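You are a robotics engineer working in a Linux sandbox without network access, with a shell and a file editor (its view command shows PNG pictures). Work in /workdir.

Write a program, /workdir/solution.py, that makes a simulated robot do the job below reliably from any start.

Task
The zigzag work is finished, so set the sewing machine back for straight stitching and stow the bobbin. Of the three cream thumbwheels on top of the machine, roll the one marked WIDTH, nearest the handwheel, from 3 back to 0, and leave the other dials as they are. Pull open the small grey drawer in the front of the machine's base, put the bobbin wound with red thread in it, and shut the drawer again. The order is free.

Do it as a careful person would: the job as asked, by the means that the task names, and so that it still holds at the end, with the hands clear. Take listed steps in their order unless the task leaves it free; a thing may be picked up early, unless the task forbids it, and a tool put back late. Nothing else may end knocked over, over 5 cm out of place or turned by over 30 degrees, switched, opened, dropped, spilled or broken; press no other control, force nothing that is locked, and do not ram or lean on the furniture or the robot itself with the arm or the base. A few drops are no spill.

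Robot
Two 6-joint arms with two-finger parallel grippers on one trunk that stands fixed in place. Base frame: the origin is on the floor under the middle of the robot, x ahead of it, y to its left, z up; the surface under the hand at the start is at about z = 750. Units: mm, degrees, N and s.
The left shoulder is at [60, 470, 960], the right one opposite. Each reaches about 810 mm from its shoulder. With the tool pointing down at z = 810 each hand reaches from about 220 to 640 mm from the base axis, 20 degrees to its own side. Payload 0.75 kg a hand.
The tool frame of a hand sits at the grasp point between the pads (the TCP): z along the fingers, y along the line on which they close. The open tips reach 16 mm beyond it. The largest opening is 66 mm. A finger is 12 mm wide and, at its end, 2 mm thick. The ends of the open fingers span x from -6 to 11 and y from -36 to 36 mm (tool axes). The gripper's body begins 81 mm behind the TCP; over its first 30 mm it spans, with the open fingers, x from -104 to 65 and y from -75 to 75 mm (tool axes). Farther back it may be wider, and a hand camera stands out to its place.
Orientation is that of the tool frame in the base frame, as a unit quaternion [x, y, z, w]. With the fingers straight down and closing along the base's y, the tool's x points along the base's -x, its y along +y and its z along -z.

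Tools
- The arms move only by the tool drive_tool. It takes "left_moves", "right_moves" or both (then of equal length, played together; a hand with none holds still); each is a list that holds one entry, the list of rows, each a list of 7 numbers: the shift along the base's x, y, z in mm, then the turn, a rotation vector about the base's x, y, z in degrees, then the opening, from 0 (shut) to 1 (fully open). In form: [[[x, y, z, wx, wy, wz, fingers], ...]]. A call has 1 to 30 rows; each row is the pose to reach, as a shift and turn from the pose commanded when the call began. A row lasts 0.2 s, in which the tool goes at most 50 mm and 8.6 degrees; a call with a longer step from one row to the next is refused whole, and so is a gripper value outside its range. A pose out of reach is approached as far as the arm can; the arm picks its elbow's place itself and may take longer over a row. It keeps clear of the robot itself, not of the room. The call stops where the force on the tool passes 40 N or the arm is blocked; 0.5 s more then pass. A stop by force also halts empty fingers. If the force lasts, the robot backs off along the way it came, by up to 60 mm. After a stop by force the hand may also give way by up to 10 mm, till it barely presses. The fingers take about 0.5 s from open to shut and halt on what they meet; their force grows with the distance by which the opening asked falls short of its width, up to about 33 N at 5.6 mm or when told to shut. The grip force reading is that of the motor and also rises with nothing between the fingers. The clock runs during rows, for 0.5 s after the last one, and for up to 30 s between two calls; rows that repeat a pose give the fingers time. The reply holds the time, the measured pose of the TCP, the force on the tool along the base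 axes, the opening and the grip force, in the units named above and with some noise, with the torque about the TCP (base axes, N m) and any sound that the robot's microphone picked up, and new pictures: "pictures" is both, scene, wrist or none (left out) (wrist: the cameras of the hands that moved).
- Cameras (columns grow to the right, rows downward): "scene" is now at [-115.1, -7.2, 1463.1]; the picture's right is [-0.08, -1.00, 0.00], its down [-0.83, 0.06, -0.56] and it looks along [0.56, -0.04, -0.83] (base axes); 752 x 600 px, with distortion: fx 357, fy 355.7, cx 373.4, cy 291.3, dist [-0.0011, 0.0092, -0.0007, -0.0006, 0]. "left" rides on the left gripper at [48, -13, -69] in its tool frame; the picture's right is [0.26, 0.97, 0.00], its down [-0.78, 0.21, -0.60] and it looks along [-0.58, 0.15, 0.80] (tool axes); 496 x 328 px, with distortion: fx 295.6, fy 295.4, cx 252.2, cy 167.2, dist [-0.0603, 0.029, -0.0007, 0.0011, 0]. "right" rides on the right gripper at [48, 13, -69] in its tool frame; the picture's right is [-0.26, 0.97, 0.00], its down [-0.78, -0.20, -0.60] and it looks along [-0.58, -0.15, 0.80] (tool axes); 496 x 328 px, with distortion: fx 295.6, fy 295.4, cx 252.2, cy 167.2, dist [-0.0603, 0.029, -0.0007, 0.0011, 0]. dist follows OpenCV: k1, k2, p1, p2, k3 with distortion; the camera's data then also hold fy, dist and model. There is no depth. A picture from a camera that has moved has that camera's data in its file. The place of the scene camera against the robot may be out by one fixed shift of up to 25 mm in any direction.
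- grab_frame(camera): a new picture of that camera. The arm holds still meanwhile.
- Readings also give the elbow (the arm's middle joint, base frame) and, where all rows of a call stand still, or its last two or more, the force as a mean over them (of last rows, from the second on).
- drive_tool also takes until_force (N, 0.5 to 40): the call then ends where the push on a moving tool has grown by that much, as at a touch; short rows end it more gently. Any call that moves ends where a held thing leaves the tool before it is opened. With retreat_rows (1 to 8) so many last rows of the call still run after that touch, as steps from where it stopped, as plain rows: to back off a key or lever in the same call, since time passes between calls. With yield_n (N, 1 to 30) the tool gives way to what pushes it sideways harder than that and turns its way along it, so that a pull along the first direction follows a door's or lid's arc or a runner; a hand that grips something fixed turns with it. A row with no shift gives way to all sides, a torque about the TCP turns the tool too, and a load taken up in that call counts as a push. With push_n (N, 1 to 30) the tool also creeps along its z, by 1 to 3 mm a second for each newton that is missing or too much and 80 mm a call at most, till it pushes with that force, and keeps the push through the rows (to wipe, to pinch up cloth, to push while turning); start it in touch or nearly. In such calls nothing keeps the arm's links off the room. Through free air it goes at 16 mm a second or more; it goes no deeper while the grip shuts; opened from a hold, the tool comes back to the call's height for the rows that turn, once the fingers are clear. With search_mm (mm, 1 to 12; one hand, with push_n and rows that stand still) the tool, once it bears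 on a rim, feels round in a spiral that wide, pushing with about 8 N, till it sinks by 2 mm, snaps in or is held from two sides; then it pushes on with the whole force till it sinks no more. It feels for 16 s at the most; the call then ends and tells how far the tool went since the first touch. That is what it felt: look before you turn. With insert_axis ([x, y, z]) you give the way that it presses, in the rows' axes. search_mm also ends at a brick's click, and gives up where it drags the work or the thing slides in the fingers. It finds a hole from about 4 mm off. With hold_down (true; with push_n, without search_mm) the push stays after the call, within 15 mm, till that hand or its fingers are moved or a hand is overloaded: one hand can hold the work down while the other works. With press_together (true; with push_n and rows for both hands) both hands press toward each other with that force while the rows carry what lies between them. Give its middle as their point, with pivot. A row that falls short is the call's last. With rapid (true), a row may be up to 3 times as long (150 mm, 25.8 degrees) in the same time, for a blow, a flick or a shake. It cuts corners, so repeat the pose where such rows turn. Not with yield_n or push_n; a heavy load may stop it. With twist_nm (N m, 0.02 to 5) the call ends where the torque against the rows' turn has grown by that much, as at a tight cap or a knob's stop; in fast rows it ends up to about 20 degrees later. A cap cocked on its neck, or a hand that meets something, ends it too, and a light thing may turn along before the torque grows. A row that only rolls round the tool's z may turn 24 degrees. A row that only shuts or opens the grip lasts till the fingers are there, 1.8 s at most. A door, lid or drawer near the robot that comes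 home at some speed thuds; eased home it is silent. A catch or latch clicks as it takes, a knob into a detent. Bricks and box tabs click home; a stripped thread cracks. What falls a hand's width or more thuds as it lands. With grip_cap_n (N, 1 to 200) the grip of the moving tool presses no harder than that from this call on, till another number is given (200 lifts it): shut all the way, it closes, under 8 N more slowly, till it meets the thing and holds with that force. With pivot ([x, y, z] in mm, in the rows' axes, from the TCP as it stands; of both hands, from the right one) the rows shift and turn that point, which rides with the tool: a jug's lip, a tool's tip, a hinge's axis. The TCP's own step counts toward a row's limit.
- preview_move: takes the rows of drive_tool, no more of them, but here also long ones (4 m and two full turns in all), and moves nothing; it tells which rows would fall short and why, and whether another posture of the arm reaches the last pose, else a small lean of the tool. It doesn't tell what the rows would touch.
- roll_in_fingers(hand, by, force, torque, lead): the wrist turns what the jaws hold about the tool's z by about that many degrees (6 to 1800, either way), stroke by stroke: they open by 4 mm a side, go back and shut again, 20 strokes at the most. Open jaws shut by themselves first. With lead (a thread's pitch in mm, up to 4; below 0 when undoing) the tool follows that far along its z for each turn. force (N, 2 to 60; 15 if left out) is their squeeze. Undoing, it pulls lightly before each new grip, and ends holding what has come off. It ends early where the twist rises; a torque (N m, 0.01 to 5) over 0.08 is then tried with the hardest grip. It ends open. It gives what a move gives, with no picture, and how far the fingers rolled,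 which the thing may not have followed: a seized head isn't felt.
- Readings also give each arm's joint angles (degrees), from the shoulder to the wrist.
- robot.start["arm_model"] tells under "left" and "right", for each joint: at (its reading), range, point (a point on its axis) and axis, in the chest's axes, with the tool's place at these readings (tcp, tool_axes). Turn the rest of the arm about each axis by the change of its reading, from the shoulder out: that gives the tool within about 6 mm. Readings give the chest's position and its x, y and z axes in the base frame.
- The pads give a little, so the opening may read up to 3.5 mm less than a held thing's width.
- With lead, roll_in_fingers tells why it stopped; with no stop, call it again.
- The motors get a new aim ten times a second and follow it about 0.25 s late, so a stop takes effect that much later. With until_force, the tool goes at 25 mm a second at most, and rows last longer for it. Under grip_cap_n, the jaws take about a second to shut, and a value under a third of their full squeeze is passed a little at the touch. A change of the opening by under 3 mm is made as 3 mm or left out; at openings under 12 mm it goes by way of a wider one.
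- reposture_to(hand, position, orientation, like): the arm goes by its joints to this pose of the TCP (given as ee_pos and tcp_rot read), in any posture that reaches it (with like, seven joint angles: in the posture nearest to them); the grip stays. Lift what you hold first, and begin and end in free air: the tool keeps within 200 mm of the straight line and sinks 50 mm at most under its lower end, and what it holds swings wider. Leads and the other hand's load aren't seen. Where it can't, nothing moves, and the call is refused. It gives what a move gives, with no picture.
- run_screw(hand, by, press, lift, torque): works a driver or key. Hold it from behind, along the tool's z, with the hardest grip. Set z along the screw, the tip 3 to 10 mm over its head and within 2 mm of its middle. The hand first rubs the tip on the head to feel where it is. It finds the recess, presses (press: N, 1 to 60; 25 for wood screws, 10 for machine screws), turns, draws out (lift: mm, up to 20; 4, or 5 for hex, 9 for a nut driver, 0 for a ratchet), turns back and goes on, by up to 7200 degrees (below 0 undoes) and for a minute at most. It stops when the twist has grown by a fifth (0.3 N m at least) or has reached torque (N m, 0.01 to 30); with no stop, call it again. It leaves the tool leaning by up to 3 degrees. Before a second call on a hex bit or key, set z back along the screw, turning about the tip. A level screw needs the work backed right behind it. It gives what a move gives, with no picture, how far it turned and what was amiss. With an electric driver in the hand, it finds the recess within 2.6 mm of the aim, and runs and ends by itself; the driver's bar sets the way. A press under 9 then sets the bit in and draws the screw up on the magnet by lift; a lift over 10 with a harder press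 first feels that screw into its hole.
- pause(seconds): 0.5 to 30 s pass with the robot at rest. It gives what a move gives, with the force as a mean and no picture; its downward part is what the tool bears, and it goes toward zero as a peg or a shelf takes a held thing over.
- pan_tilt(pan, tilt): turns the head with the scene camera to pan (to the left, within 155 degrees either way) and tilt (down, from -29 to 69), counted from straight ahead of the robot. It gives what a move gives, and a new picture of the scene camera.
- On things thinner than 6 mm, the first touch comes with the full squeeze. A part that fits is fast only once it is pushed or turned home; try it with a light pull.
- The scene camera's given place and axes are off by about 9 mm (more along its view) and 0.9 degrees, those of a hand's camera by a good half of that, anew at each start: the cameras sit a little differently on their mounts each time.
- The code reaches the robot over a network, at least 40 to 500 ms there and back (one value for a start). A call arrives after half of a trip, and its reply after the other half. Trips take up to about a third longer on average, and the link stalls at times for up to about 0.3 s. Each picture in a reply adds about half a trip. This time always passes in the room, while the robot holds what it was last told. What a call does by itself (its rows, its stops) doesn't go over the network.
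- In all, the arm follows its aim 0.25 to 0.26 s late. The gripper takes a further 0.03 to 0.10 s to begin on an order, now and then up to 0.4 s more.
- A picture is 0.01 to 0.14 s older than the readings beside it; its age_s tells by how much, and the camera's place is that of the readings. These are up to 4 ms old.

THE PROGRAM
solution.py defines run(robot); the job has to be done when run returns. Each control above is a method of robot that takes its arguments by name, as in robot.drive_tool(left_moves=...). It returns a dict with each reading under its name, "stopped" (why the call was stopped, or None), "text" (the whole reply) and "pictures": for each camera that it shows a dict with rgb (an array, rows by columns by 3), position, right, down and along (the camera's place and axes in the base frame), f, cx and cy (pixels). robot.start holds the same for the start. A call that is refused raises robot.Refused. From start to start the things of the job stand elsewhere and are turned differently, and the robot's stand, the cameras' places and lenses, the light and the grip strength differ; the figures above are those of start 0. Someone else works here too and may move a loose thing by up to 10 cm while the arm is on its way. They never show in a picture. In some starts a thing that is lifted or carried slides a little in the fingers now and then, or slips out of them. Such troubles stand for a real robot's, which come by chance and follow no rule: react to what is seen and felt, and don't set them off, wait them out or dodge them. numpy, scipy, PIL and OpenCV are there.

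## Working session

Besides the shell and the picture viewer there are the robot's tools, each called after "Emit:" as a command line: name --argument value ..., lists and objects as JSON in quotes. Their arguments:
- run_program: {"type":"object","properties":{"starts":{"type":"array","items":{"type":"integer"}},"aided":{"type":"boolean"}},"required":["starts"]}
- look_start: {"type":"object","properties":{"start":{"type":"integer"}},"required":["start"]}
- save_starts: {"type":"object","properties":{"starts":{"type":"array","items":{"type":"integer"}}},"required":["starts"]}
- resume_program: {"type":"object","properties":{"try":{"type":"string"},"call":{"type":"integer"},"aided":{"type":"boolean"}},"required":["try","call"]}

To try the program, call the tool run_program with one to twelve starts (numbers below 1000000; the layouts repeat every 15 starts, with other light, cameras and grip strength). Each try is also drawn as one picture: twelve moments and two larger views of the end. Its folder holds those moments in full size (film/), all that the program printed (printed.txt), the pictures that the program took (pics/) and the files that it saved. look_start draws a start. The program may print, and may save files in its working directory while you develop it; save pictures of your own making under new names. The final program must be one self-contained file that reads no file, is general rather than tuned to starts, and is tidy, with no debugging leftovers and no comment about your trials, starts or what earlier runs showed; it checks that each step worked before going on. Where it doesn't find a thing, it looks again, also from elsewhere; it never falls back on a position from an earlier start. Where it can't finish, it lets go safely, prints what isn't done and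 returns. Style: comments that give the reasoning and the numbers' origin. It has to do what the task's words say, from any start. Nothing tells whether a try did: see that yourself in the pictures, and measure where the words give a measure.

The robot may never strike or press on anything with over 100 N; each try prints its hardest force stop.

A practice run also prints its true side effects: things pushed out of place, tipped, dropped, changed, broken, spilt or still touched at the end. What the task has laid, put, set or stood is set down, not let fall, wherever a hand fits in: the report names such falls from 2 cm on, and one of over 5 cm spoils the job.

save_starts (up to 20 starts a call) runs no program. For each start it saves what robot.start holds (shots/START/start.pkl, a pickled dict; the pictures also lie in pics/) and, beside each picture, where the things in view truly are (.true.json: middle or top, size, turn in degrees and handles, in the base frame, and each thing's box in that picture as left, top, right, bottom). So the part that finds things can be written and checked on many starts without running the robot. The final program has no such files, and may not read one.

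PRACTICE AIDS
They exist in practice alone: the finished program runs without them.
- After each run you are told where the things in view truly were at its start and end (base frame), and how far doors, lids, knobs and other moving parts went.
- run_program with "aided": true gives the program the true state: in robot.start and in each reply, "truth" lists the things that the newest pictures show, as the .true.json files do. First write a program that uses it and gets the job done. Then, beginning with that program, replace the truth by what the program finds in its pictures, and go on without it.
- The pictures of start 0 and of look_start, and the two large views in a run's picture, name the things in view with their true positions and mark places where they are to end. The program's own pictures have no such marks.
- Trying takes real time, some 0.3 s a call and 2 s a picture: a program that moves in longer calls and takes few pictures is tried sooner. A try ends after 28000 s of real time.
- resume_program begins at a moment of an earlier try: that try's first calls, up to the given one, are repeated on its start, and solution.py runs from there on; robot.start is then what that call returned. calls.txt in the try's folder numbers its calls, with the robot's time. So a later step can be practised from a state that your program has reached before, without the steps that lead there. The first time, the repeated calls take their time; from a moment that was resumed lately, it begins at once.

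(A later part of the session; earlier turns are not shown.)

```bash
cd /workdir/dev && cat p1_vision.py p2_model.py p3_hand.py
```

```text
import contextlib
import itertools
import math

import cv2
import numpy as np
from scipy.spatial.transform import Rotation

# ---------------------------------------------------------------- geometry


def vec(*numbers):
    return np.array(numbers, float)


def unit(vector):
    return vector / np.linalg.norm(vector)


def bearing(vector):
    return math.degrees(math.atan2(vector[1], vector[0]))


def turn(rotation_vector):
    return Rotation.from_rotvec(rotation_vector, degrees=True).as_matrix()


def turn_vector(matrix):
    return Rotation.from_matrix(matrix).as_rotvec(degrees=True)


class Frame:
    """A rigid pose: the axes (columns of R) and the origin t of one frame in another."""

    def __init__(self, R=np.eye(3), t=(0, 0, 0)):
        self.R, self.t = np.array(R, float), np.array(t, float)

    def __call__(self, points):
        return np.asarray(points, float) @ self.R.T + self.t

    def __matmul__(self, other):
        return Frame(self.R @ other.R, self(other.t))

    def inverse(self):
        return Frame(self.R.T, -self.t @ self.R)

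    def moved(self, shift, rotation_vector=(0, 0, 0), pivot=(0, 0, 0)):
        """This frame turned about a pivot and shifted, all given in its own axes."""
        R = turn(rotation_vector)
        return self @ Frame(R, shift + (pivot - R @ pivot))


# ---------------------------------------------------------------- outlines in pictures
#
# A thing is described by an outline: short pieces of its edges, one a row, as
# [x, y, z, direction x, y, z, kind, radius].  The kind says what a piece looks like.
# For the two kinds of edge, the warmer or lighter side lies on the left of the piece as
# it runs in the picture.  A radius moves the piece to that side: the flank of a rod.

WARM, LIGHT, INK = range(3)  # colour edge, brightness edge, thin dark line
PROFILES = np.array([[-1, 0, 1], [-1, 0, 1], [0.5, -1, 0.5]])  # right of, on, left of it
CONTRAST = vec(0.05, 0.20, 0.08)  # answers of that size are clear ones


def path(kind, points, step=2.0, radius=0.0):
    rows = []
    for a, b in zip(np.array(points, float), np.array(points[1:], float)):
        length = np.linalg.norm(b - a)
        count = max(1, round(length / step))
        rows += [[*(a + (b - a) * (k + 0.5) / count), *((b - a) / length), kind, radius]
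                 for k in range(count)]
    return np.array(rows)


def arc(kind, centre, u, v, count, start=0, end=360):
    """Part of an ellipse, running from the half axis u toward the half axis v."""
    a = np.radians(start + (end - start) * (np.arange(count) + 0.5) / count)[:, None]
    along = np.cos(a) * v - np.sin(a) * u
    along *= np.sign(end - start) / np.linalg.norm(along, axis=1, keepdims=True)
    return np.c_[centre + np.cos(a) * u + np.sin(a) * v, along, np.full(count, kind), np.zeros(count)]


class Picture:
    """One picture with its lens.  Poses handed to it are those of a thing in the camera's frame."""

    def __init__(self, data):
        self.rgb = data["rgb"].astype(np.float32)
        self.focal = vec(data["f"], data.get("fy", data["f"]))
        self.centre = vec(data["cx"], data["cy"])
        self.dist = np.array(data.get("dist", np.zeros(5)), float)
        axes = np.column_stack([data["right"], data["down"], data["along"]])
        self.camera = Frame(Rotation.from_matrix(axes).as_matrix(), data["position"])
        self.free = np.ones(self.rgb.shape[:2], np.uint8)  # 0 where the fingers hide the view
        # Ratios and logarithms hardly change with light and shadow; the constants keep the
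        # grain of dark parts from counting.
        total = self.rgb.sum(axis=2)
        light = np.log(total + 45)
        self.planes = [(self.rgb[..., 0] - self.rgb[..., 2]) / (total + 45), light, light]

    def project(self, points):
        depth = np.maximum(points[..., 2], 1)
        x, y = np.clip(points[..., 0] / depth, -2, 2), np.clip(points[..., 1] / depth, -2, 2)
        k1, k2, p1, p2, k3 = self.dist
        r = x * x + y * y
        gain = 1 + r * (k1 + r * (k2 + r * k3))
        return self.centre + self.focal * np.stack([x * gain + 2 * p1 * x * y + p2 * (r + 2 * x * x),
                                                    y * gain + 2 * p2 * x * y + p1 * (r + 2 * y * y)], -1)

    def shows(self, pixels):
        u, v = np.moveaxis(np.rint(pixels).astype(int), -1, 0)
        height, width = self.free.shape
        inside = (u > 2) & (u < width - 3) & (v > 2) & (v < height - 3)
        return inside & (self.free[v.clip(0, height - 1), u.clip(0, width - 1)] > 0)

    def sample(self, plane, points):
        """A plane's values at a grid of points in the camera's frame; nan where they are hidden."""
        pixels = self.project(points)
        values = cv2.remap(plane, pixels.astype(np.float32), None, cv2.INTER_LINEAR)
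        return np.where(self.shows(pixels), values, np.nan)

    def trace(self, outline, pose):
        """Where the pieces fall in the picture, and the unit vectors to their left."""
        points = pose(outline[:, :3])
        along = outline[:, 3:6] @ pose.R.T
        side = np.cross(along, points)
        points = points + outline[:, 7:] * side / np.linalg.norm(side, axis=1, keepdims=True)
        pixels = self.project(points)
        du, dv = (self.project(points + 0.1 * along) - pixels).T
        return points, pixels, np.c_[dv, -du] / (np.hypot(du, dv)[:, None] + 1e-9)

    def answer(self, outline, pixels, normals, blur):
        """How much the picture looks like each piece at pixels[trial, piece]; 1 is clear."""
        kinds = outline[:, 6].astype(int)
        result = np.zeros(pixels.shape[:2], np.float32)
        for kind in set(kinds):
            plane, these = cv2.GaussianBlur(self.planes[kind], (0, 0), blur), kinds == kind
            reach = 1.5 * blur + (1 if kind == INK else 0)
            for side, weight in zip((-1, 0, 1), PROFILES[kind] / CONTRAST[kind]):
                if weight:
                    at = (pixels[:, these] + side * reach * normals[these]).astype(np.float32)
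                    result[:, these] += weight * cv2.remap(plane, at, None, cv2.INTER_LINEAR,
                                                           borderMode=cv2.BORDER_REPLICATE)
        return result * self.shows(pixels)

    def match(self, outline, pose, reach):
        """Look up to reach pixels to both sides of each piece for its edge."""
        points, pixels, normals = self.trace(outline, pose)
        steps = np.arange(-reach, reach + 0.1, 0.25)
        answers = self.answer(outline, pixels + steps[:, None, None] * normals, normals, 0.9)
        peaks = (answers[1:-1] >= answers[:-2]) & (answers[1:-1] > answers[2:]) & (answers[1:-1] > 0.35)
        merit = peaks * np.sqrt(answers[1:-1].clip(0)) * np.exp(-(steps[1:-1, None] / reach) ** 2)
        return points, pixels, normals, steps[1:-1][merit.argmax(axis=0)], merit.max(axis=0) > 0

    def refine(self, outline, pose, sure_mm, sure_deg, reaches=(8, 5, 3, 2.5, 2.5)):
        """Pull a pose onto the edges by robust least squares; the given one counts as sure to
        sure_mm and sure_deg.  Returns the pose and which pieces are in view and which agree."""
        pivot = outline[:, :3].mean(axis=0)
        prior = np.diag(np.r_[np.ones(3) / sure_mm, np.ones(3) / sure_deg] ** 2)
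        total = np.zeros(6)
        for reach in reaches:
            now = pose.moved(total[:3], total[3:], pivot)
            points, pixels, normals, misses, found = self.match(outline, now, reach)
            by_shift = np.stack([((self.project(points + 0.01 * axis) - pixels) * normals).sum(1) / 0.01
                                 for axis in pose.R.T], axis=1)
            by_turn = np.radians(np.cross((points - now(pivot)) @ pose.R, by_shift))
            slopes, step = np.c_[by_shift, by_turn], np.zeros(6)
            for _ in range(5):  # neighbouring pieces err alike, so each counts as sure to 1.5 px only
                weights = found / (1 + ((misses - slopes @ step) / (0.3 * reach)) ** 2) / 1.5 ** 2
                step = np.linalg.solve(slopes.T * weights @ slopes + prior,
                                       slopes.T * weights @ misses - prior @ total)
            total += step
        pose = pose.moved(total[:3], total[3:], pivot)
        _, pixels, _, misses, found = self.match(outline, pose, 2.5)
        return pose, self.shows(pixels), found & (np.abs(misses) < 1.3)

    def find(self, outline, pose, span_mm, span_deg=0, axis=None, sure_deg=3.0, blur=2.5):
        """Search for a thing within span_mm (one number, or one for each of its axes) and span_deg
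        about axis (the line of sight if None).  Returns its pose, the share of the pieces in view
        that agree with the picture, and how many are in view."""
        near = outline[(np.abs(self.trace(outline, pose)[1] - self.centre) < 1.4 * self.centre).all(axis=1)]
        if len(near) < 10:
            return pose, 0.0, 0
        pivot = near[:, :3].mean(axis=0)
        sight = pose(pivot)
        if axis is None:
            axis = pose.R.T @ sight / np.linalg.norm(sight)
        # Trials lie so close that one of them is within the blur of the truth.
        pitch = 2 * blur * max(sight[2], 50) / self.focal[0]
        pitch_deg = math.degrees(pitch / np.linalg.norm(near[:, :3] - pivot, axis=1).mean())
        span = np.broadcast_to(span_mm, 3)
        shifts = np.array(list(itertools.product(*(spread(s, pitch) for s in span))))
        few = near[::1 + len(near) // 120]
        trials = []
        for angle in spread(span_deg, pitch_deg):
            turned = pose.moved(np.zeros(3), angle * axis, pivot)
            points, _, normals = self.trace(few, turned)
            scores = np.concatenate([
                np.tanh(self.answer(few, self.project(points + (part @ pose.R.T)[:, None]), normals, blur)).sum(1)
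                for part in np.array_split(shifts, 1 + len(shifts) // 4000)])
            for _ in range(4):
                k = scores.argmax()
                trials.append((scores[k], Frame(turned.R, turned.t + pose.R @ shifts[k])))
                scores[np.abs(shifts - shifts[k]).max(axis=1) < 2.5 * pitch] = -np.inf
        trials.sort(key=lambda trial: -trial[0])
        fits = [self.refine(near, start, np.maximum(span, 10), sure_deg) for _, start in trials[:6]]
        pose, seen, agree = max(fits, key=lambda fit: fit[2].sum() - 0.3 * fit[1].sum())
        return pose, (agree & seen).sum() / max(1, seen.sum()), seen.sum()


def spread(span, pitch):
    """Even steps from -span to span, no wider than pitch, with 0 among them."""
    return np.linspace(-span, span, 2 * math.ceil(span / pitch) + 1)


# ---------------------------------------------------------------- what the things look like
#
# The machine's frame has its origin on the table under the middle of the base, x toward the
# machine's back, y toward the needle end and z up.  All sizes are in mm and were measured on
# the machine by triangulation from close pictures.

X, Y, Z = np.eye(3)
TABLE_Z = 750.0


def lid(x, y):
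    """A point on the machine's top, which slopes down to the front from x = -34 on."""
    return x, y, min(296.3, 296.3 + 0.4 * (x + 34.2))


MACHINE = np.vstack([
    arc(WARM, vec(-76.5, -90, 234), 7.9 * Z, -7.9 * Y, 16),  # teal middle of the length dial
    arc(WARM, vec(-76.5, -121, 154), 13.7 * Z, -13.7 * Y, 20),  # and of the stitch selector
    path(LIGHT, [(-62, 180, 173.5), (-62, 100, 173.5)], 8),  # cream body against the grey bed
    path(LIGHT, [(-62, 85, 194), (-62, -25, 194)], 8),
    path(LIGHT, [(-62, -45.9, 175), (-62, -45.9, 80)], 8),
    path(LIGHT, [(-62, -52, 71.8), (-62, -185, 71.8)], 8),
    path(WARM, [(-80, -180, 4.8), (-80, -45, 4.8)], 9),  # grey base against the wood
    path(WARM, [(-80, 95, 4.8), (-80, 180, 4.8)], 9),
    path(WARM, [(-70, 196.6, 68.8), (0, 196.6, 68.8)], 9),
    path(WARM, [(-62, 185.5, 180), (-62, 185.5, 286), lid(-34, 185.5), lid(63, 185.5)], 9),  # ends
    path(WARM, [lid(63, -191.2), lid(-34, -191.2)], 9),
    path(WARM, [(-62, -191.2, 286), (-62, -191.2, 80)], 9),
    path(LIGHT, [lid(63.6, -185), lid(63.6, -85)], 8),  # back edge of the top
    path(INK, [(-62, 151.3, 238), (-62, 151.3, 283)], 8)])  # slot of the take-up lever

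WHEEL_MARKS = np.vstack([  # what is printed and cut round the WIDTH wheel
    path(INK, [lid(-46.7, -92), lid(-46.1, -92)], 0.2),  # index dot
    path(INK, [lid(-46.4, -91.7), lid(-46.4, -92.3)], 0.2),
    path(LIGHT, [lid(-41.3, -73.7), lid(-38.8, -73.7), lid(-38.8, -77.7)], 1),  # corners of the slot
    path(LIGHT, [lid(-38.8, -107.8), lid(-38.8, -111.8), lid(-41.3, -111.8)], 1),
    path(INK, [lid(-41.8 + side, -113 - 2.65 * k)  # zigzag sign
               for k, side in enumerate((0, 0.2, -0.5, 0.6, -0.9, 1.1, -1.5, 1.6, -1.9))], 1.5),
    arc(INK, vec(*lid(-20.1, -98.9)), 4.9 * X, -4.9 * Y, 14),  # bobbin sign
    arc(INK, vec(*lid(-25, -98.9)), 4.9 * X, -4.9 * Y, 8, 90, 270),
    path(INK, [lid(2, -65.7), lid(-17.6, -65.7), lid(-17.6, -79), lid(30, -79)], 3)])  # carrying handle

WHEEL = np.vstack([MACHINE, WHEEL_MARKS])
WHEEL_AXLE = vec(-44.4, -92.8, 270)  # middle of the wheel's front face, which bears the digits

# The drawer's frame has the machine's axes and lies in the middle of the handle, a U of 6 mm rod.
HANDLE_SHUT = vec(-102, 25, 39)
HANDLE_AXIS = [(14, -22.3, 0), (4.6, -22.3, 0), (1.4, -20.9, 0), (0, -17.7, 0),
               (0, 17.7, 0), (1.4, 20.9, 0), (4.6, 22.3, 0), (14, 22.3, 0)]
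HANDLE = np.vstack([path(WARM, HANDLE_AXIS, 1.5, 3.05), path(WARM, HANDLE_AXIS[::-1], 1.5, 3.05)])
OPEN_DRAWER = np.vstack([HANDLE, path(WARM, [(27, 59.7, 12.4), (85, 59.7, 12.4)], 3),
                         path(WARM, [(85, -59.7, 12.4), (27, -59.7, 12.4)], 3)])
DRAWER_FLOOR = -19.0

# The bobbin's frame lies in the middle of its underside.
BOBBIN = arc(WARM, 12 * Z, 10.3 * X, -10.3 * Y, 40)  # the grey top flange

TIP = vec(4.3, 0, 16)  # middle of the fingers' end edges, in the tool's frame
FULL_GAP = 66.0


def finger_corners(gap, side):
    """The last 30 mm of a finger as its own camera sees it, in the tool's frame."""
    corners = np.array([(15.3, 14.1, -14), (9.1, 1.5, 16), (9.3, 0, 16), (-0.6, 0, 15.8), (-11.2, 2.7, -14)])
    return (corners + gap / 2 * Y) * vec(1, side, 1)


OPEN_FINGERS = np.vstack([path(LIGHT, finger_corners(FULL_GAP, -1)),
                          path(LIGHT, finger_corners(FULL_GAP, 1)[::-1])])


def find_bobbin(picture, ground, middle, span, upright=True):
    """The red bobbin within span of a point on the plane z = 0 of the frame ground, or None.
    Standing, it shows a grey flange over a sliver of red; otherwise any small red patch counts."""
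    r, g, b = np.moveaxis(np.log(cv2.GaussianBlur(picture.rgb, (0, 0), 0.6) + 12), -1, 0)
    red, warm = r - 1.5 * g + 0.5 * b, r - b  # this red is the same for wood and for grey
    xs, ys = np.meshgrid(middle[0] + spread(span[0], 2.5), middle[1] + spread(span[1], 2.5))
    places = np.stack([xs, ys, 0 * xs], axis=-1)
    facing = (ground.inverse().t - places) * vec(1, 1, 0)
    facing /= np.linalg.norm(facing, axis=-1, keepdims=True) + 1e-9

    def ring(plane, radius, height, angles):
        points = [places + radius * facing @ turn(angle * Z).T + height * Z for angle in angles]
        return np.sort([picture.sample(plane, ground(p)) for p in points], axis=0)  # hidden ones last

    around = range(0, 360, 36)
    if upright:  # both contrasts are 0.25 to 0.6 on the bobbin; nothing else here has both over 0.1
        thread = ring(red, 9, 4.5, (-35, 0, 35)).mean(axis=0) - ring(red, 21, 6, around)[6]
        flange = ring(warm, 21, 6, around)[4] - ring(warm, 6.5, 12, range(0, 360, 60))[4]
        score = np.minimum(thread, flange)
    else:
        score = ring(red, 2, 10, (0, 120, 240)).mean(axis=0) - np.nanmax(
            np.nan_to_num(ring(red, 21, 10, around), nan=-1), axis=0).clip(np.median(red))
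    score = np.nan_to_num(score)
    if score.max() < (0.1 if upright else 0.16):
        return None
    best = places.reshape(-1, 3)[score.argmax()]
    patch = (score > 0.6 * score.max()) & (np.linalg.norm(places - best, axis=-1) < 20)
    return places[patch].mean(axis=0)


def wheel_angle(picture, machine):
    """How far the wheel's last digit on the handwheel's side stands from the index, in degrees.
    The digits are 14.7 degrees apart and the 0 is the last, so the wheel is at 0 if this is."""
    angles = np.arange(-22, 22.1, 0.25)
    a, radius = np.meshgrid(np.radians(angles - 1), np.arange(23.6, 26.3, 0.2))
    points = WHEEL_AXLE + np.stack([0 * a, -radius * np.sin(a), radius * np.cos(a)], axis=-1)
    band = picture.sample(picture.planes[LIGHT], machine(points)).mean(axis=0)
    if np.isnan(band).any():
        return None
    band = cv2.GaussianBlur(band[None], (0, 0), 5)
    ink = (cv2.morphologyEx(band, cv2.MORPH_CLOSE, np.ones((1, 45))) - band)[0]
    peaks = (ink[1:-1] >= ink[:-2]) & (ink[1:-1] > ink[2:]) & (ink[1:-1] > max(0.02, 0.35 * ink.max()))
    return angles[1:-1][peaks].max() if peaks.any() else None


# ---------------------------------------------------------------- the hands
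#
# The joints are soft and have friction, so the tool trails its command; where a joint turns back,
# that costs up to 20 mm.  The figures are for the three big joints (turning, shoulder, elbow) and
# come from comparing commands with the readings of pose and force.

JOINT_GIVE = vec(0.2, 0.29, 0.12)  # degrees that a joint trails for each N m
FRICTION_FORWARD, FRICTION_BACK = vec(0.35, 1.8, 1.5), vec(-0.35, -3.4, -2.0)  # N m, rather low than high
STILL = np.zeros(3)


class Trouble(Exception):
    """A step can't be done; the text says why."""


def attitude(yaw=0.0, tilt=0.0, roll=0.0):
    """Tool axes: fingers down, swung by tilt toward the heading yaw.  With no roll the camera is
    on the side away from that heading and looks along it."""
    return turn(yaw * Z) @ turn(-tilt * Y) @ np.diag([-1.0, 1.0, -1.0]) @ turn(roll * Z)


class Posture:
    """How an arm stands, elbow up, when its TCP is at a pose."""

    def __init__(self, hand, pose):
        upper, fore, tool = hand.links
        self.pose, self.wrist = pose, pose(-tool * Z)
        span = self.wrist - hand.shoulder
        self.stretch = np.linalg.norm(span)
        raised = math.degrees(math.acos(min(1, (upper ** 2 + self.stretch ** 2 - fore ** 2)
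                                            / (2 * upper * self.stretch))))
        across = unit(np.cross(Z, span))
        elbow = hand.shoulder + upper * turn(-raised * across) @ unit(span)
        self.axes, self.pivots = np.array([Z, across, across]), np.array([hand.shoulder, hand.shoulder, elbow])
        self.angles = vec(bearing(span), math.degrees(math.acos(unit(span)[2])) - raised, 2 * raised)

    def torques(self, point, force):
        """What the joints have to exert for a force at a point."""
        return np.cross(self.axes, point - self.pivots) @ force / 1000

    def command(self, torques):
        """The commanded pose at which the joints, standing here, exert these torques."""
        trail = JOINT_GIVE * torques
        return Frame(turn(trail @ self.axes) @ self.pose.R,
                     self.pose.t + np.radians(trail) @ np.cross(self.axes, self.pose.t - self.pivots))


class Hand:
    """One arm.  Positions are those of its readings, which are some mm off, so each hand keeps
    its own idea of where a thing is, found with its own camera against its own fingers."""

    def __init__(self, robot, side):
        self.robot, self.side = robot, side
        self.sign = 1 if side == "left" else -1
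        model = robot.start["arm_model"][side]
        joints = np.array([*model["point"][1::2], model["tcp"]])  # shoulder, elbow, wrist, TCP
        self.shoulder = joints[0] + robot.start["chest position"]
        self.links = np.linalg.norm(np.diff(joints, axis=0), axis=1)
        self.skew = np.eye(3)  # true attitude = skew @ read attitude
        self.grip = 1.0
        self.take(robot.start)
        picture = Picture(robot.start["pictures"][side])
        self.mount = self.stated_mount = self.pose.inverse() @ picture.camera
        self.mount_fit = 0.7
        self.calibrate(picture)

    def take(self, reply):
        self.reply = reply
        self.read_axes = Rotation.from_quat(reply[self.side + "_tcp_rot"]).as_matrix()
        self.gap = reply[self.side + "_opening"]

    @property
    def pose(self):
        return Frame(self.skew @ self.read_axes, self.reply[self.side + "_ee_pos"])

    @property
    def tip(self):
        return self.pose(TIP)

    def stretch(self, tip, axes):
        """From shoulder to wrist, with the fingertips at a point.  The arm is straight at 606 mm;
        from about 540 on it moves coarsely, and friction alone reads near the 40 N stop."""
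        return Posture(self, Frame(axes, tip - axes @ TIP)).stretch

    # ---- moving

    def drive(self, rows, **options):
        moves = {self.side + "_moves": [[[*map(float, row), self.grip] for row in rows]]}
        self.take(self.robot.drive_tool(**moves, **options))
        return self.reply["stopped"]

    def shift(self, by, turn_by=STILL, step=25.0, push=None):
        """Move in a straight line, by rows of at most step mm and 6 degrees.  The command leads by
        what each joint's friction will cost and, for work in touch, by what makes the force push."""
        count = max(1, math.ceil(np.linalg.norm(by) / step), math.ceil(np.linalg.norm(turn_by) / 6))
        if count > 27:  # a call takes 30 rows
            for _ in range(2):
                self.shift(by / 2, turn_by / 2, step, push)
            return
        way = [Posture(self, Frame(turn(share * turn_by) @ self.read_axes, self.pose.t + share * by))
               for share in np.linspace(0, 1, count + 1)]
        torques = -way[0].torques(way[0].wrist, self.reply[self.side + "_wrist_force"])
        commanded = way[0].command(torques)
        forward = np.diff([posture.angles for posture in way], axis=0) > 0
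        rows = []
        for posture, ahead in zip(way, [*forward, forward[-1]]):
            friction = np.where(ahead, FRICTION_FORWARD, FRICTION_BACK)
            if push is None:  # a joint that goes on as before has just shown its true friction
                torques = friction * np.where(torques / friction > 0.6, np.minimum(torques / friction, 1.6), 1)
            else:
                torques = friction + posture.torques(posture.pose(TIP), push)
            aim = posture.command(torques)
            rows.append(np.r_[aim.t - commanded.t, turn_vector(aim.R @ commanded.R.T)])
        stopped = self.drive([rows[0] / 2, *rows, rows[-1]])  # take up the lead, go, settle
        if stopped:
            raise Trouble(f"the {self.side} hand {stopped}")

    def reach(self, tip, axes, within=6.0, step=25.0):
        """Bring the fingertips to a point, correcting until the readings agree."""
        for _ in range(4):
            turn_by = turn_vector(self.skew.T @ axes @ self.read_axes.T)
            if np.linalg.norm(turn_by) > 3:
                self.shift(tip - axes @ TIP - self.pose.t, turn_by, step)
            elif np.linalg.norm(tip - self.tip) > within:
                self.shift(tip - self.tip, step=step)
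            else:
                return
        if np.linalg.norm(tip - self.tip) > within + 8:
            raise Trouble(f"the {self.side} hand does not get to its place")

    def set_gap(self, gap, squeeze=200):
        self.grip = min(1.0, gap / FULL_GAP)
        self.drive(np.zeros((3, 6)), grip_cap_n=squeeze)

    # ---- seeing

    def calibrate(self, picture):
        """The camera sits up to 16 mm off its stated place: find it from the open fingers."""
        if self.gap > FULL_GAP - 1 and self.mount_fit < 0.97:
            tool, agree, _ = picture.find(OPEN_FINGERS, self.stated_mount.inverse(), 20, sure_deg=0.6)
            if agree > self.mount_fit:
                self.mount, self.mount_fit = tool.inverse(), agree

    def picture(self):
        """A new picture, taken at rest, with the fingers masked."""
        self.drive(np.zeros((1, 6)), pictures="wrist")
        picture = Picture(self.reply["pictures"][self.side])
        self.calibrate(picture)
        for side in (-1, 1):
            corners = picture.project(self.mount.inverse()(finger_corners(self.gap, side)))
            corners[[0, -1]] += 20 * (corners[[0, -1]] - corners[[1, -2]])
            cv2.fillPoly(picture.free, [np.rint(corners).astype(np.int32)], 0)
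        picture.free = cv2.erode(picture.free, np.ones((7, 7)))
        return picture

    def in_camera(self, frame):
        return (self.pose @ self.mount).inverse() @ frame

    def sight(self, axes):
        """The way from the camera through the gap between the open fingers."""
        return axes @ unit(-self.mount.t)

    def locate(self, picture, outline, frame, span, sure_deg=1.0):
        """Where a thing that is expected at frame is, or None.  It stands upright at a known
        heading, so a different attitude is the hand's error; a different place is the thing's."""
        rough = span > 20
        seen, agree, count = picture.find(outline, self.in_camera(frame), span, 6 if rough else 0,
                                          sure_deg=3.0 if rough else sure_deg, blur=3.5 if rough else 2.5)
        if agree < 0.65 or count < 25:
            return None
        tool = (self.mount @ seen).inverse()
        self.skew = frame.R @ tool.R @ self.read_axes.T
        return Frame(frame.R, self.pose.t - frame.R @ tool.t)

    def look(self, name, outline, frame, span=8):
        """Locate a thing that has to be there; a second picture is searched more widely."""
        for wide in (span, span + 15):
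            found = self.locate(self.picture(), outline, frame, wide)
            if found:
                return found
        raise Trouble(f"the {self.side} hand's camera does not find {name}")
```

```bash
cd /workdir/dev && cat faults.py plan.py logwrap.py nt.sh sm.sh sh.py rp.py
```

```text
# ---- practice only: injected faults
_carry = Job.carry
def carry(s, hand, seat, axes):
    if not FAULTS:
        _carry(s, hand, seat, axes)
        return
    kind, *arg = FAULTS.pop(0); note('#### FAULT', kind, arg)
    x, y, _ = s.machine.inverse()(hand.tip)
    hand.reach(hand.tip + 18 * Z, hand.pose.R, 8, 10)
    if kind == 'move':
        ax, fr = s.pick_axes(hand, vec(*arg, 0))
        if fr < ROOMY: ax, fr = s.pick_axes(hand, vec(*arg, 0), True)
        hand.reach(s.machine((x, max(y, 330), 25)), hand.pose.R, 10, 15)
        hand.reach(s.machine((arg[0], max(arg[1], 330), 25)), ax, 10, 15)
        hand.reach(s.machine((*arg, 22)), ax, 4, 15)
        hand.reach(s.machine((*arg, 8)), ax, 3, 5)
        hand.set_gap(36); hand.reach(hand.tip + 40 * Z, ax, 14, 8); s.parted_at = None
    else:
        hand.reach(s.machine((-157, y, 22)), hand.pose.R, 10, 15)
        hand.reach(s.machine((-157, max(arg[1], 145), 25)), axes, 10, 15)
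        hand.reach(s.machine((-157, max(arg[1], 145), arg[2])), axes, 10, 15)
        hand.reach(s.machine(arg), axes, 6, 15)
        s.parted_at = s.machine.inverse()(hand.tip)
        if kind == 'slip': hand.set_gap(30); hand.set_gap(0, 15)
    raise Trouble('injected')
Job.carry = carry
_fin = Job.finish
def fin(s):
    if OPT.get('shift'):
        d = Frame(t=OPT.pop('shift')); note('#### FAKE SHIFT')
        s.shut, s.machine, s.machine_from_head = d @ s.shut, d @ s.machine, d @ s.machine_from_head
    _fin(s)
Job.finish = fin
_spot = Job.spot_bobbin
def spot(s):
    JOB[:] = [s]
    p, u = _spot(s)
    if OPT.get('nudge'): p = p + vec(*OPT['nudge'].pop(0), 0); note('#### FAKE NUDGE', p)
    return p, u
Job.spot_bobbin = spot
JOB = []
_fb = find_bobbin
def find_bobbin(pic, *a, **k):
    if pic.rgb.shape[0] > 400 and (OPT.get('blind') or OPT.get('under') and JOB[0].pulled > 5): return None
    return _fb(pic, *a, **k)
_run2 = run
def run(robot):
    global FAULTS, OPT
    b = [t for t in robot.start['truth'] if t['name'] == 'bobbin' and t['centre'][2] == 756][0]['centre']
    FAULTS, OPT = PLAN[(int(b[0]), int(b[1]))]; FAULTS = list(FAULTS); import copy; OPT = copy.deepcopy(OPT)
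    _run2(robot)
PLAN = {(399,322): ([('move',-40,216),('move',-102,140)], {}),
        (435,315): ([('move',30,225),('move',-98,200)], {}),
        (391,367): ([('slip',-150,-95,70)], {}),
        (453,279): ([('slip',-215,20,75),('slip',-157,145,70)], {})}


import pickle, sys, traceback
np.set_printoptions(precision=1, suppress=True, linewidth=200)
NOTES = []
class Log:
    def __init__(s, robot):
        s.r = robot; s.start = robot.start; s.Refused = robot.Refused; s.items = [('start', {}, robot.start)]
    def __getattr__(s, name):
        f = getattr(s.r, name)
        def g(**kw):
            out = f(**kw); s.items.append((name, kw, out))
            extra = [l for l in out['text'].split('\n') if l.startswith('heard') or 'out of reach' in l or 'short by' in l]
            if extra or out.get('stopped'): note('!!', extra, out.get('stopped'))
            return out
        return g
def note(*a):
    NOTES.append('%3d ' % (len(LOG.items) - 1) + ' '.join(str(x) for x in a))
def tr(r):
    out = []
    for t in r.get('truth') or []:
        if t['name'] in ('stitch width dial', 'accessory drawer') and 'now' in t: out.append('%s=%s' % (t['name'][-4:], t['now']))
        if t['name'] == 'bobbin' and not (t['yaw'] == -90 and t['centre'][2] in (776, 814)) and t['centre'][0] < 630: out.append('bob=%s t%s' % (t['centre'], t['tilt']))
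    return ' '.join(out)
def wrap(cls, name, after):
    f = getattr(cls, name) if isinstance(cls, type) else cls[name]
    def g(*a, **k):
        try: out = f(*a, **k)
        except Trouble as e:
            note(name, 'TROUBLE', e); raise
        after(out, *a, **k); return out
    if isinstance(cls, type): setattr(cls, name, g)
    else: cls[name] = g
SHOTS = []
SCORE = [0]
_ntn = np.nan_to_num
def ntn(x, **k):
    y = _ntn(x, **k)
    if not k: SCORE[0] = y.max()
    return y
np.nan_to_num = ntn
wrap(Picture, 'find', lambda o, s, ol, p, span, *a, **k: (note('  find', len(ol), span, 'agree %.2f n %d' % o[1:]), SHOTS.append((len(LOG.items) - 1, 'find', len(ol), p.R, p.t, o[0].R, o[0].t, s.free))))
wrap(Hand, 'locate', lambda o, s, pic, ol, fr, *a, **k: note('  locate', s.side[0], None if o is None else (o.t, o.t - fr.t, 'tip', o.inverse()(s.tip), 'skew', turn_vector(s.skew)), tr(s.reply)))
wrap(Hand, 'reach', lambda o, s, tip, axes, *a, **k: note('  reach', s.side[0], tip, 'err', s.tip - tip, 'F', s.reply[s.side + '_wrist_force'], 'gap', s.gap))
_shift = Hand.shift
def shift(s, by, *a, **k):
    t0 = s.pose.t
    try: _shift(s, by, *a, **k)
    finally: note('      shift', s.side[0], by, 'miss', s.pose.t - t0 - by, 'tip', s.tip, 'F', s.reply[s.side + '_wrist_force'], 'q4', s.reply[s.side + '_joint angles'][3::3], 'push' if k.get('push') is not None else '')
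Hand.shift = shift
wrap(Hand, 'set_gap', lambda o, s, *a, **k: note('  gap', a, s.gap, s.reply[s.side + '_finger_force']))
wrap(globals(), 'wheel_angle', lambda o, pic, m: (note('wheel_angle', o, tr(LOG.items[-1][2])), SHOTS.append((len(LOG.items) - 1, 'wheel', 0, m.R, m.t, o, None, pic.free))))
wrap(globals(), 'find_bobbin', lambda o, pic, g, *a, **k: (note('find_bobbin', o, a, 'score %.2f' % SCORE[0], tr(LOG.items[-1][2])), SHOTS.append((len(LOG.items) - 1, 'bobbin', (a, k), g.R, g.t, o, None, pic.free))))
for _n in [n for n, f in vars(Job).items() if callable(f) and n not in ('__init__', 'axes', 'nearer_hand', 'scene_views', 'table_views', 'resight', 'bearing')]:
    wrap(Job, _n, lambda o, s, *a, _n=_n, **k: note('==', _n, o if not isinstance(o, (Frame, tuple)) or _n == 'spot_bobbin' else '', 'pulled %.1f' % s.pulled, 't', LOG.items[-1][2].get('t')) if _n != 'pick_axes' else note('== pick_axes', a[1], k, round(bearing(o[0][:, 0])), round(math.degrees(math.asin(o[0][2, 0]))), 'room %.0f' % o[1]))
_run = run
def run(robot):
    global LOG
    LOG = Log(robot); NOTES.clear(); SHOTS.clear()
    try: _run(LOG)
    finally:
        pickle.dump(LOG.items, open('log.pkl', 'wb')); open('notes.txt', 'w').write('\n'.join(NOTES) + '\n')
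        pickle.dump([s[:-1] + (np.packbits(s[-1]),) for s in SHOTS], open('shots.pkl', 'wb'))
#!/bin/sh
d=$(ls -d /workdir/runs/$1 /workdir/runs/$1_* 2>/dev/null | head -1)
sed 's/array(\(\[[^]]*\]\))/\1/g; s/  */ /g' $d/notes.txt
#!/bin/sh
# summary of a batch
for d in /workdir/runs/$1_*; do r=$(basename $d); echo "--- $r $(cat $d/printed.txt | tr '\n' ' ' | cut -c1-300)"; ./nt.sh $r | grep -e TROUBLE -e '!!' -e 'find_bobbin' -e wheel_angle -e 'locate . None' | grep -v 'joints allow' | sed 's/((-20, 50), (220, 600))/head/; s/((68, 0), (40, 52), False)/drawer/; s/(\[[^]]*\], (45, 45), /hand /' | cut -c1-170; done
from dv import *
exec(open('p2_model.py').read())
run=sys.argv[1]; lo,hi=int(sys.argv[2]),int(sys.argv[3]); ims=[];lab=[]
OL={len(o):o for o in (MACHINE,WHEEL,HANDLE,OPEN_DRAWER,BOBBIN)}
for s in shots(run):
    if not lo<=s['i']<=hi: continue
    if s['kind']=='find' and s['arg'] in OL: im=draw(s['pic'],OL[s['arg']],s['out'],1)
    else:
        im=(255*(s['pic'].rgb[...,::-1]/255)**.7).astype(np.uint8).copy()
        if s['kind']=='bobbin' and s['out'] is not None: cv2.circle(im,tuple(s['pic'].project(s['pose'](s['out']+6*Z)).astype(int).tolist()),28,(255,0,255),1)
    if s['cam']=='scene': im=im[100:428,100:596].copy()
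    ims.append(im); lab.append('%d %s %s'%(s['i'],s['kind'],s['out'] if s['kind']!='find' else ''))
mont(ims,'../v/a.png',int(sys.argv[4]) if len(sys.argv)>4 else 3,float(sys.argv[5]) if len(sys.argv)>5 else 1,lab)
from dv import *
L=log(sys.argv[1]); side=sys.argv[4]
for i in range(int(sys.argv[2]),int(sys.argv[3])+1):
    n,kw,r=L[i]
    mv=kw.get(side+'_moves')
    print(i,n,np.array(mv[0][-1]) if mv else '',len(mv[0]) if mv else '', 't',r.get('t'),'pos',r.get(side+'_ee_pos'),'q',r.get(side+'_joint angles'),'F',r.get(side+'_wrist_force'))
    print('     ',[l for l in r['text'].split('\n') if not l.startswith(('left_','right_','chest','head pan','t:','truth'))][:4])
```

```bash
cd /workdir/dev && ./nt.sh 020_start23 | grep -v -e " reach " -e "  find " -e " shift " -e " locate" -e " gap " | cut -c1-200 | head -90
```

```text
 0 find 78 20 agree 1.00 n 78
 0 find 78 20 agree 0.97 n 78
 1 == clear_hands None pulled 0.0 t 4.2
 2 find 199 (150, 300, 0) agree 0.93 n 199
 2 == find_machine True pulled 0.0 t 5.8
 2 == attempt True pulled 0.0 t 5.8
 2 == clear_hands None pulled 0.0 t 5.8
 4 find 199 50 agree 0.94 n 137
 7 find 287 8 agree 0.99 n 79
 8 wheel_angle 14.75 dial=43.8 awer=0.0 bob=[453.0, 279.0, 756.0] t0
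 11 find 287 8 agree 0.91 n 55
 21 find 287 8 agree 0.99 n 78
 22 wheel_angle -0.5 dial=0.0 awer=0.0 bob=[453.0, 279.0, 756.0] t0
 22 == zero_width None pulled 0.0 t 50.8
 22 == attempt True pulled 0.0 t 50.8
 24 == back_off None pulled 0.0 t 55.8
 25 == clear_hands None pulled 0.0 t 59.4
 26 find 199 (150, 300, 0) agree 0.93 n 199
 26 find_bobbin [-43.5 376.5 0. ] ((-20, 50), (220, 600)) score 0.24 dial=0.0 awer=0.0 bob=[453.0, 279.0, 756.0] t0
 26 == clear_hands None pulled 0.0 t 60.9
 26 == spot_bobbin ([-43.5, 376.5, 0. ], True) pulled 0.0 t 60.9
 26 == pick_axes [-43.5 376.5 0. ] {} -2 10 room 25
 26 == pick_axes [-43.5 376.5 0. ] {} -2 10 room 25
 26 == clear_hands None pulled 0.0 t 60.9
 27 == gate None pulled 0.0 t 67.0
 27 == start_work None pulled 0.0 t 67.0
 30 find 88 45 agree 0.95 n 87
 32 find 88 20 agree 1.00 n 88
 34 find 88 8 agree 1.00 n 88
 37 find 88 8 agree 0.99 n 88
 37 == face_handle pulled -0.0 t 88.6
 40 == slide_drawer None pulled 82.7 t 98.4
 41 == slide_drawer None pulled 89.7 t 100.2
 44 find 88 12 agree 1.00 n 88
 44 == leave_handle None pulled 88.8 t 106.6
 44 == open_drawer None pulled 88.8 t 106.6
 46 == back_off None pulled 88.8 t 111.2
 47 == gate None pulled 88.8 t 116.1
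 48 == clear_hands None pulled 88.8 t 120.9
 49 == gate None pulled 88.8 t 126.0
 49 == start_work None pulled 88.8 t 126.0
 52 find 126 25 agree 0.97 n 120
 52 == find_seat pulled 88.8 t 133.8
 52 == pick_axes [-43.5 376.5 0. ] {} -1 10 room 25
 53 == back_off None pulled 88.8 t 136.2
 55 == come_over None pulled 88.8 t 143.9
 56 find_bobbin [-35. 375. 0.] ([-43.5, 376.5, 0. ], (45, 45), True) score 0.32 dial=-0.0 awer=91.7 bob=[453.0, 279.0, 756.0] t0
 59 find 40 20 agree 0.93 n 40
 62 find 40 20 agree 0.93 n 40
 64 find 40 20 agree 0.93 n 40
 66 == grip_bobbin None pulled 88.8 t 166.8
 66 == pick None pulled 88.8 t 166.8
 66 #### FAULT slip [-215, 20, 75]
 73 stow_bobbin TROUBLE injected
 73 == let_go None pulled 88.8 t 188.4
 74 == back_off None pulled 88.8 t 190.5
 75 == gate None pulled 88.8 t 195.3
 76 == clear_hands None pulled 88.8 t 200.4
 77 find 199 (150, 300, 0) agree 0.93 n 199
 77 == find_machine False pulled 88.8 t 202.0
 77 == clear_hands None pulled 88.8 t 202.0
 78 == gate None pulled 88.8 t 207.5
 78 == start_work None pulled 88.8 t 207.5
 78 == back_off None pulled 88.8 t 207.5
 81 find_bobbin None ((68, 0), (40, 52), False) score 0.00 dial=-0.0 awer=91.7 bob=[291.0, -124.0, 756.0] t0
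 81 == bobbin_in_drawer False pulled 88.8 t 214.1
 82 == back_off None pulled 88.8 t 216.4
 83 == clear_hands None pulled 88.8 t 221.4
 84 find 199 (150, 300, 0) agree 0.93 n 199
 84 find_bobbin None ((-20, 50), (220, 600)) score 0.04 dial=-0.0 awer=91.7 bob=[291.0, -124.0, 756.0] t0
 84 find_bobbin None ((-60, np.float64(20.195845809221083)), (180, 200), False) score 0.05 dial=-0.0 awer=91.7 bob=[291.0, -124.0, 756.0] t0
 85 find 199 (150, 300, 0) agree 0.92 n 199
 85 find_bobbin None ((-20, 50), (220, 600)) score 0.08 dial=-0.0 awer=91.7 bob=[291.0, -124.0, 756.0] t0
 85 find_bobbin None ((-60, np.float64(20.195845809221083)), (180, 200), False) score 0.09 dial=-0.0 awer=91.7 bob=[291.0, -124.0, 756.0] t0
 86 find 199 (150, 300, 0) agree 0.94 n 199
 86 find_bobbin None ((-20, 50), (220, 600)) score 0.06 dial=-0.0 awer=91.7 bob=[291.0, -124.0, 756.0] t0
 86 find_bobbin None ((-60, np.float64(20.195845809221083)), (180, 200), False) score 0.08 dial=-0.0 awer=91.7 bob=[291.0, -124.0, 756.0] t0
 87 find 199 (150, 300, 0) agree 0.96 n 199
 87 find_bobbin None ((-20, 50), (220, 600)) score 0.07 dial=-0.0 awer=91.7 bob=[291.0, -124.0, 756.0] t0
 87 find_bobbin None ((-60, np.float64(20.195845809221083)), (180, 200), False) score 0.08 dial=-0.0 awer=91.7 bob=[291.0, -124.0, 756.0] t0
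 88 find 199 (150, 300, 0) agree 0.92 n 199
 88 find_bobbin None ((-20, 50), (220, 600)) score 0.07 dial=-0.0 awer=91.7 bob=[291.0, -124.0, 756.0] t0
 88 find_bobbin None ((-60, np.float64(20.195845809221083)), (180, 200), False) score 0.10 dial=-0.0 awer=91.7 bob=[291.0, -124.0, 756.0] t0
 88 == clear_hands None pulled 88.8 t 234.2
 89 == gate None pulled 88.8 t 240.1
 89 == start_work None pulled 88.8 t 240.1
 93 find 88 20 agree 1.00 n 88
 95 find 88 8 agree 1.00 n 88
 98 find 88 8 agree 1.00 n 88
 98 == face_handle pulled 89.9 t 259.8
```

```bash
cd /workdir/dev && ./nt.sh 020_start14 | grep -v -e " reach " -e "  find " -e " shift " -e " locate" -e " gap " | cut -c1-200 | head -90
```

```text
 0 find 78 20 agree 0.99 n 78
 0 find 78 20 agree 0.99 n 78
 1 == clear_hands None pulled 0.0 t 4.2
 2 find 199 (150, 300, 0) agree 0.97 n 199
 2 == find_machine True pulled 0.0 t 5.6
 2 == attempt True pulled 0.0 t 5.6
 2 == clear_hands None pulled 0.0 t 5.6
 4 find 199 50 agree 0.92 n 131
 7 find 287 8 agree 0.99 n 74
 8 wheel_angle 15.0 dial=43.8 awer=0.0 bob=[391.0, 367.0, 756.0] t0
 11 find 287 8 agree 0.84 n 51
 19 find 287 8 agree 0.96 n 78
 20 wheel_angle 0.25 dial=0.0 awer=0.0 bob=[391.0, 367.0, 756.0] t0
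 20 == zero_width None pulled 0.0 t 38.6
 20 == attempt True pulled 0.0 t 38.6
 22 == back_off None pulled 0.0 t 42.6
 23 == clear_hands None pulled 0.0 t 47.5
 24 find 199 (150, 300, 0) agree 0.97 n 199
 24 find_bobbin [-57.8 316.7 0. ] ((-20, 50), (220, 600)) score 0.35 dial=0.0 awer=0.0 bob=[391.0, 367.0, 756.0] t0
 24 == clear_hands None pulled 0.0 t 48.6
 24 == spot_bobbin ([-57.8, 316.7, 0. ], True) pulled 0.0 t 48.6
 24 == pick_axes [-57.8 316.7 0. ] {} 7 10 room 25
 24 == pick_axes [-57.8 316.7 0. ] {} 7 10 room 25
 24 == clear_hands None pulled 0.0 t 48.6
 25 == gate None pulled 0.0 t 54.0
 25 == start_work None pulled 0.0 t 54.0
 28 find 88 45 agree 0.98 n 88
 30 find 88 20 agree 1.00 n 85
 32 find 88 8 agree 1.00 n 85
 34 find 88 8 agree 0.99 n 83
 34 == face_handle pulled -0.0 t 69.3
 37 == slide_drawer None pulled 83.0 t 77.7
 38 == slide_drawer None pulled 89.7 t 79.2
 42 find 88 12 agree 0.99 n 83
 42 == leave_handle None pulled 90.0 t 85.6
 42 == open_drawer None pulled 90.0 t 85.6
 42 == start_work None pulled 90.0 t 85.6
 45 find 126 25 agree 1.00 n 117
 45 == find_seat pulled 90.0 t 89.9
 45 == pick_axes [-57.8 316.7 0. ] {} 7 10 room 25
 45 == back_off None pulled 90.0 t 89.9
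 47 == come_over None pulled 90.0 t 96.6
 48 find_bobbin [-54. 316.7 0. ] ([-57.8, 316.7, 0. ], (45, 45), True) score 0.27 dial=0.0 awer=89.3 bob=[391.0, 367.0, 756.0] t0
 51 find 40 20 agree 0.95 n 40
 53 find 40 20 agree 0.88 n 40
 55 find 40 20 agree 0.88 n 40
 57 == grip_bobbin None pulled 90.0 t 112.2
 57 == pick None pulled 90.0 t 112.2
 57 #### FAULT slip [-150, -95, 70]
 64 stow_bobbin TROUBLE injected
 64 == let_go None pulled 90.0 t 131.5
 66 == back_off None pulled 90.0 t 134.8
 67 == gate None pulled 90.0 t 139.0
 68 == clear_hands None pulled 90.0 t 143.4
 69 find 199 (150, 300, 0) agree 0.97 n 199
 69 == find_machine False pulled 90.0 t 144.5
 69 == clear_hands None pulled 90.0 t 144.5
 70 == gate None pulled 90.0 t 149.6
 70 == start_work None pulled 90.0 t 149.6
 70 == back_off None pulled 90.0 t 149.6
 73 find_bobbin None ((68, 0), (40, 52), False) score 0.00 dial=0.0 awer=89.3 bob=[300.0, -51.0, 760.0] t90
 73 == bobbin_in_drawer False pulled 90.0 t 154.9
 74 == back_off None pulled 90.0 t 156.5
 75 == clear_hands None pulled 90.0 t 161.5
 76 find 199 (150, 300, 0) agree 0.97 n 199
 76 find_bobbin None ((-20, 50), (220, 600)) score 0.04 dial=0.0 awer=89.3 bob=[300.0, -51.0, 760.0] t90
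 76 find_bobbin [-151. -99.5 0. ] ((-60, np.float64(-94.29881134495946)), (180, 200), False) score 0.73 dial=0.0 awer=89.3 bob=[300.0, -51.0, 760.0] t90
 76 == clear_hands None pulled 90.0 t 162.6
 76 == spot_bobbin ([-151. , -99.5, 0. ], False) pulled 90.0 t 162.6
 76 == pick_axes [-151. -99.5 0. ] {} -105 -20 room 1
 76 == clear_hands None pulled 90.0 t 162.6
 77 == gate None pulled 90.0 t 168.1
 77 == start_work None pulled 90.0 t 168.1
 81 find 88 20 agree 0.99 n 88
 83 find 88 8 agree 1.00 n 85
 85 find 88 8 agree 0.99 n 81
 85 == face_handle pulled 89.5 t 181.2
 88 == slide_drawer None pulled 14.3 t 189.4
 90 == slide_drawer None pulled -3.3 t 200.6
 94 find 88 12 agree 1.00 n 88
 94 == leave_handle None pulled -0.1 t 206.9
 94 == shut_drawer None pulled -0.1 t 206.9
 94 == pick_axes [-151. -99.5 0. ] {'cramped': True} -125 -20 room 11
 96 == back_off None pulled -0.1 t 210.5
 97 == gate None pulled -0.1 t 214.9
 98 == clear_hands None pulled -0.1 t 219.2
 99 == gate None pulled -0.1 t 223.4
 99 == start_work None pulled -0.1 t 223.4
 99 == back_off None pulled -0.1 t 223.4
102 == come_over None pulled -0.1 t 232.8
```

```bash
cd /workdir/dev && python3 sh.py 020_start23 84 88 3 1 && ./nt.sh 020_start23 | grep -e "==" -e TROUBLE -e find_bobbin -e '####' | cut -c1-200 | sed -n 58,140p | grep -v -e back_off -e gate -e clear_hands -e start_work
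```

```text
 88 find_bobbin None ((-60, np.float64(20.195845809221083)), (180, 200), False) score 0.10 dial=-0.0 awer=91.7 bob=[291.0, -124.0, 756.0] t0
 98 == face_handle pulled 89.9 t 259.8
101 == slide_drawer None pulled 15.4 t 269.4
103 == slide_drawer None pulled -3.6 t 281.9
108 == leave_handle None pulled -1.1 t 292.0
108 == shut_drawer None pulled -1.1 t 292.0
113 find_bobbin None ((-20, 50), (220, 600)) score 0.07 dial=-0.0 awer=-0.0 bob=[291.0, -124.0, 756.0] t0
113 find_bobbin None ((-60, np.float64(20.195845809221083)), (180, 200), False) score 0.07 dial=-0.0 awer=-0.0 bob=[291.0, -124.0, 756.0] t0
114 find_bobbin None ((-20, 50), (220, 600)) score 0.09 dial=-0.0 awer=-0.0 bob=[291.0, -124.0, 756.0] t0
114 find_bobbin None ((-60, np.float64(20.195845809221083)), (180, 200), False) score 0.09 dial=-0.0 awer=-0.0 bob=[291.0, -124.0, 756.0] t0
115 find_bobbin None ((-20, 50), (220, 600)) score 0.05 dial=-0.0 awer=-0.0 bob=[291.0, -124.0, 756.0] t0
115 find_bobbin None ((-60, np.float64(20.195845809221083)), (180, 200), False) score 0.06 dial=-0.0 awer=-0.0 bob=[291.0, -124.0, 756.0] t0
116 find_bobbin None ((-20, 50), (220, 600)) score 0.06 dial=-0.0 awer=-0.0 bob=[291.0, -124.0, 756.0] t0
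116 find_bobbin None ((-60, np.float64(20.195845809221083)), (180, 200), False) score 0.06 dial=-0.0 awer=-0.0 bob=[291.0, -124.0, 756.0] t0
117 find_bobbin None ((-20, 50), (220, 600)) score 0.07 dial=-0.0 awer=-0.0 bob=[291.0, -124.0, 756.0] t0
117 find_bobbin None ((-60, np.float64(20.195845809221083)), (180, 200), False) score 0.08 dial=-0.0 awer=-0.0 bob=[291.0, -124.0, 756.0] t0
119 find_bobbin None ((-20, 50), (220, 600)) score 0.04 dial=-0.0 awer=-0.0 bob=[291.0, -124.0, 756.0] t0
119 find_bobbin None ((-60, np.float64(20.195845809221083)), (180, 200), False) score 0.00 dial=-0.0 awer=-0.0 bob=[291.0, -124.0, 756.0] t0
121 find_bobbin None ((-20, 50), (220, 600)) score 0.04 dial=-0.0 awer=-0.0 bob=[291.0, -124.0, 756.0] t0
121 find_bobbin None ((-60, np.float64(20.195845809221083)), (180, 200), False) score 0.04 dial=-0.0 awer=-0.0 bob=[291.0, -124.0, 756.0] t0
125 find_bobbin [-198.8 -37.5 0. ] ((-20, 50), (220, 600)) score 0.24 dial=-0.0 awer=-0.0 bob=[291.0, -124.0, 756.0] t0
127 == spot_bobbin ([-198.8, -37.5, 0. ], True) pulled -1.1 t 352.5
127 == pick_axes [-198.8 -37.5 0. ] {} 29 -10 room 4
127 == pick_axes [-198.8 -37.5 0. ] {'cramped': True} 29 0 room 25
130 == come_over None pulled -1.1 t 365.6
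139 == grip_bobbin None pulled -1.1 t 382.9
145 == set_down None pulled -1.1 t 398.8
145 == fetch_out None pulled -1.1 t 398.8
150 find_bobbin [-213.8 106.2 0. ] ((-20, 50), (220, 600)) score 0.12 dial=-0.0 awer=-0.0 bob=[288.0, 6.0, 756.0] t0
150 == spot_bobbin ([-213.8, 106.2, 0. ], True) pulled -1.1 t 415.0
150 == pick_axes [-213.8 106.2 0. ] {} 21 10 room 13
160 == face_handle pulled -0.1 t 440.3
163 == slide_drawer None pulled 84.0 t 450.3
167 == leave_handle None pulled 82.5 t 458.4
167 == open_drawer None pulled 82.5 t 458.4
175 == find_seat pulled 82.5 t 485.5
175 == pick_axes [-213.8 106.2 0. ] {} 101 -20 room 17
178 == come_over None pulled 82.5 t 495.5
179 find_bobbin [-209.2 110.2 0. ] ([-213.8, 106.2, 0. ], (45, 45), True) score 0.47 dial=-0.0 awer=85.6 bob=[288.0, 6.0, 756.0] t0
188 == grip_bobbin None pulled 82.5 t 515.8
188 == pick None pulled 82.5 t 515.8
188 #### FAULT slip [-157, 145, 70]
194 stow_bobbin TROUBLE injected
194 == let_go None pulled 82.5 t 532.2
198 == find_machine False pulled 82.5 t 546.0
202 find_bobbin None ((68, 0), (40, 52), False) score 0.00 dial=-0.0 awer=85.6 bob=[342.0, 12.0, 756.0] t180
202 == bobbin_in_drawer False pulled 82.5 t 558.0
```

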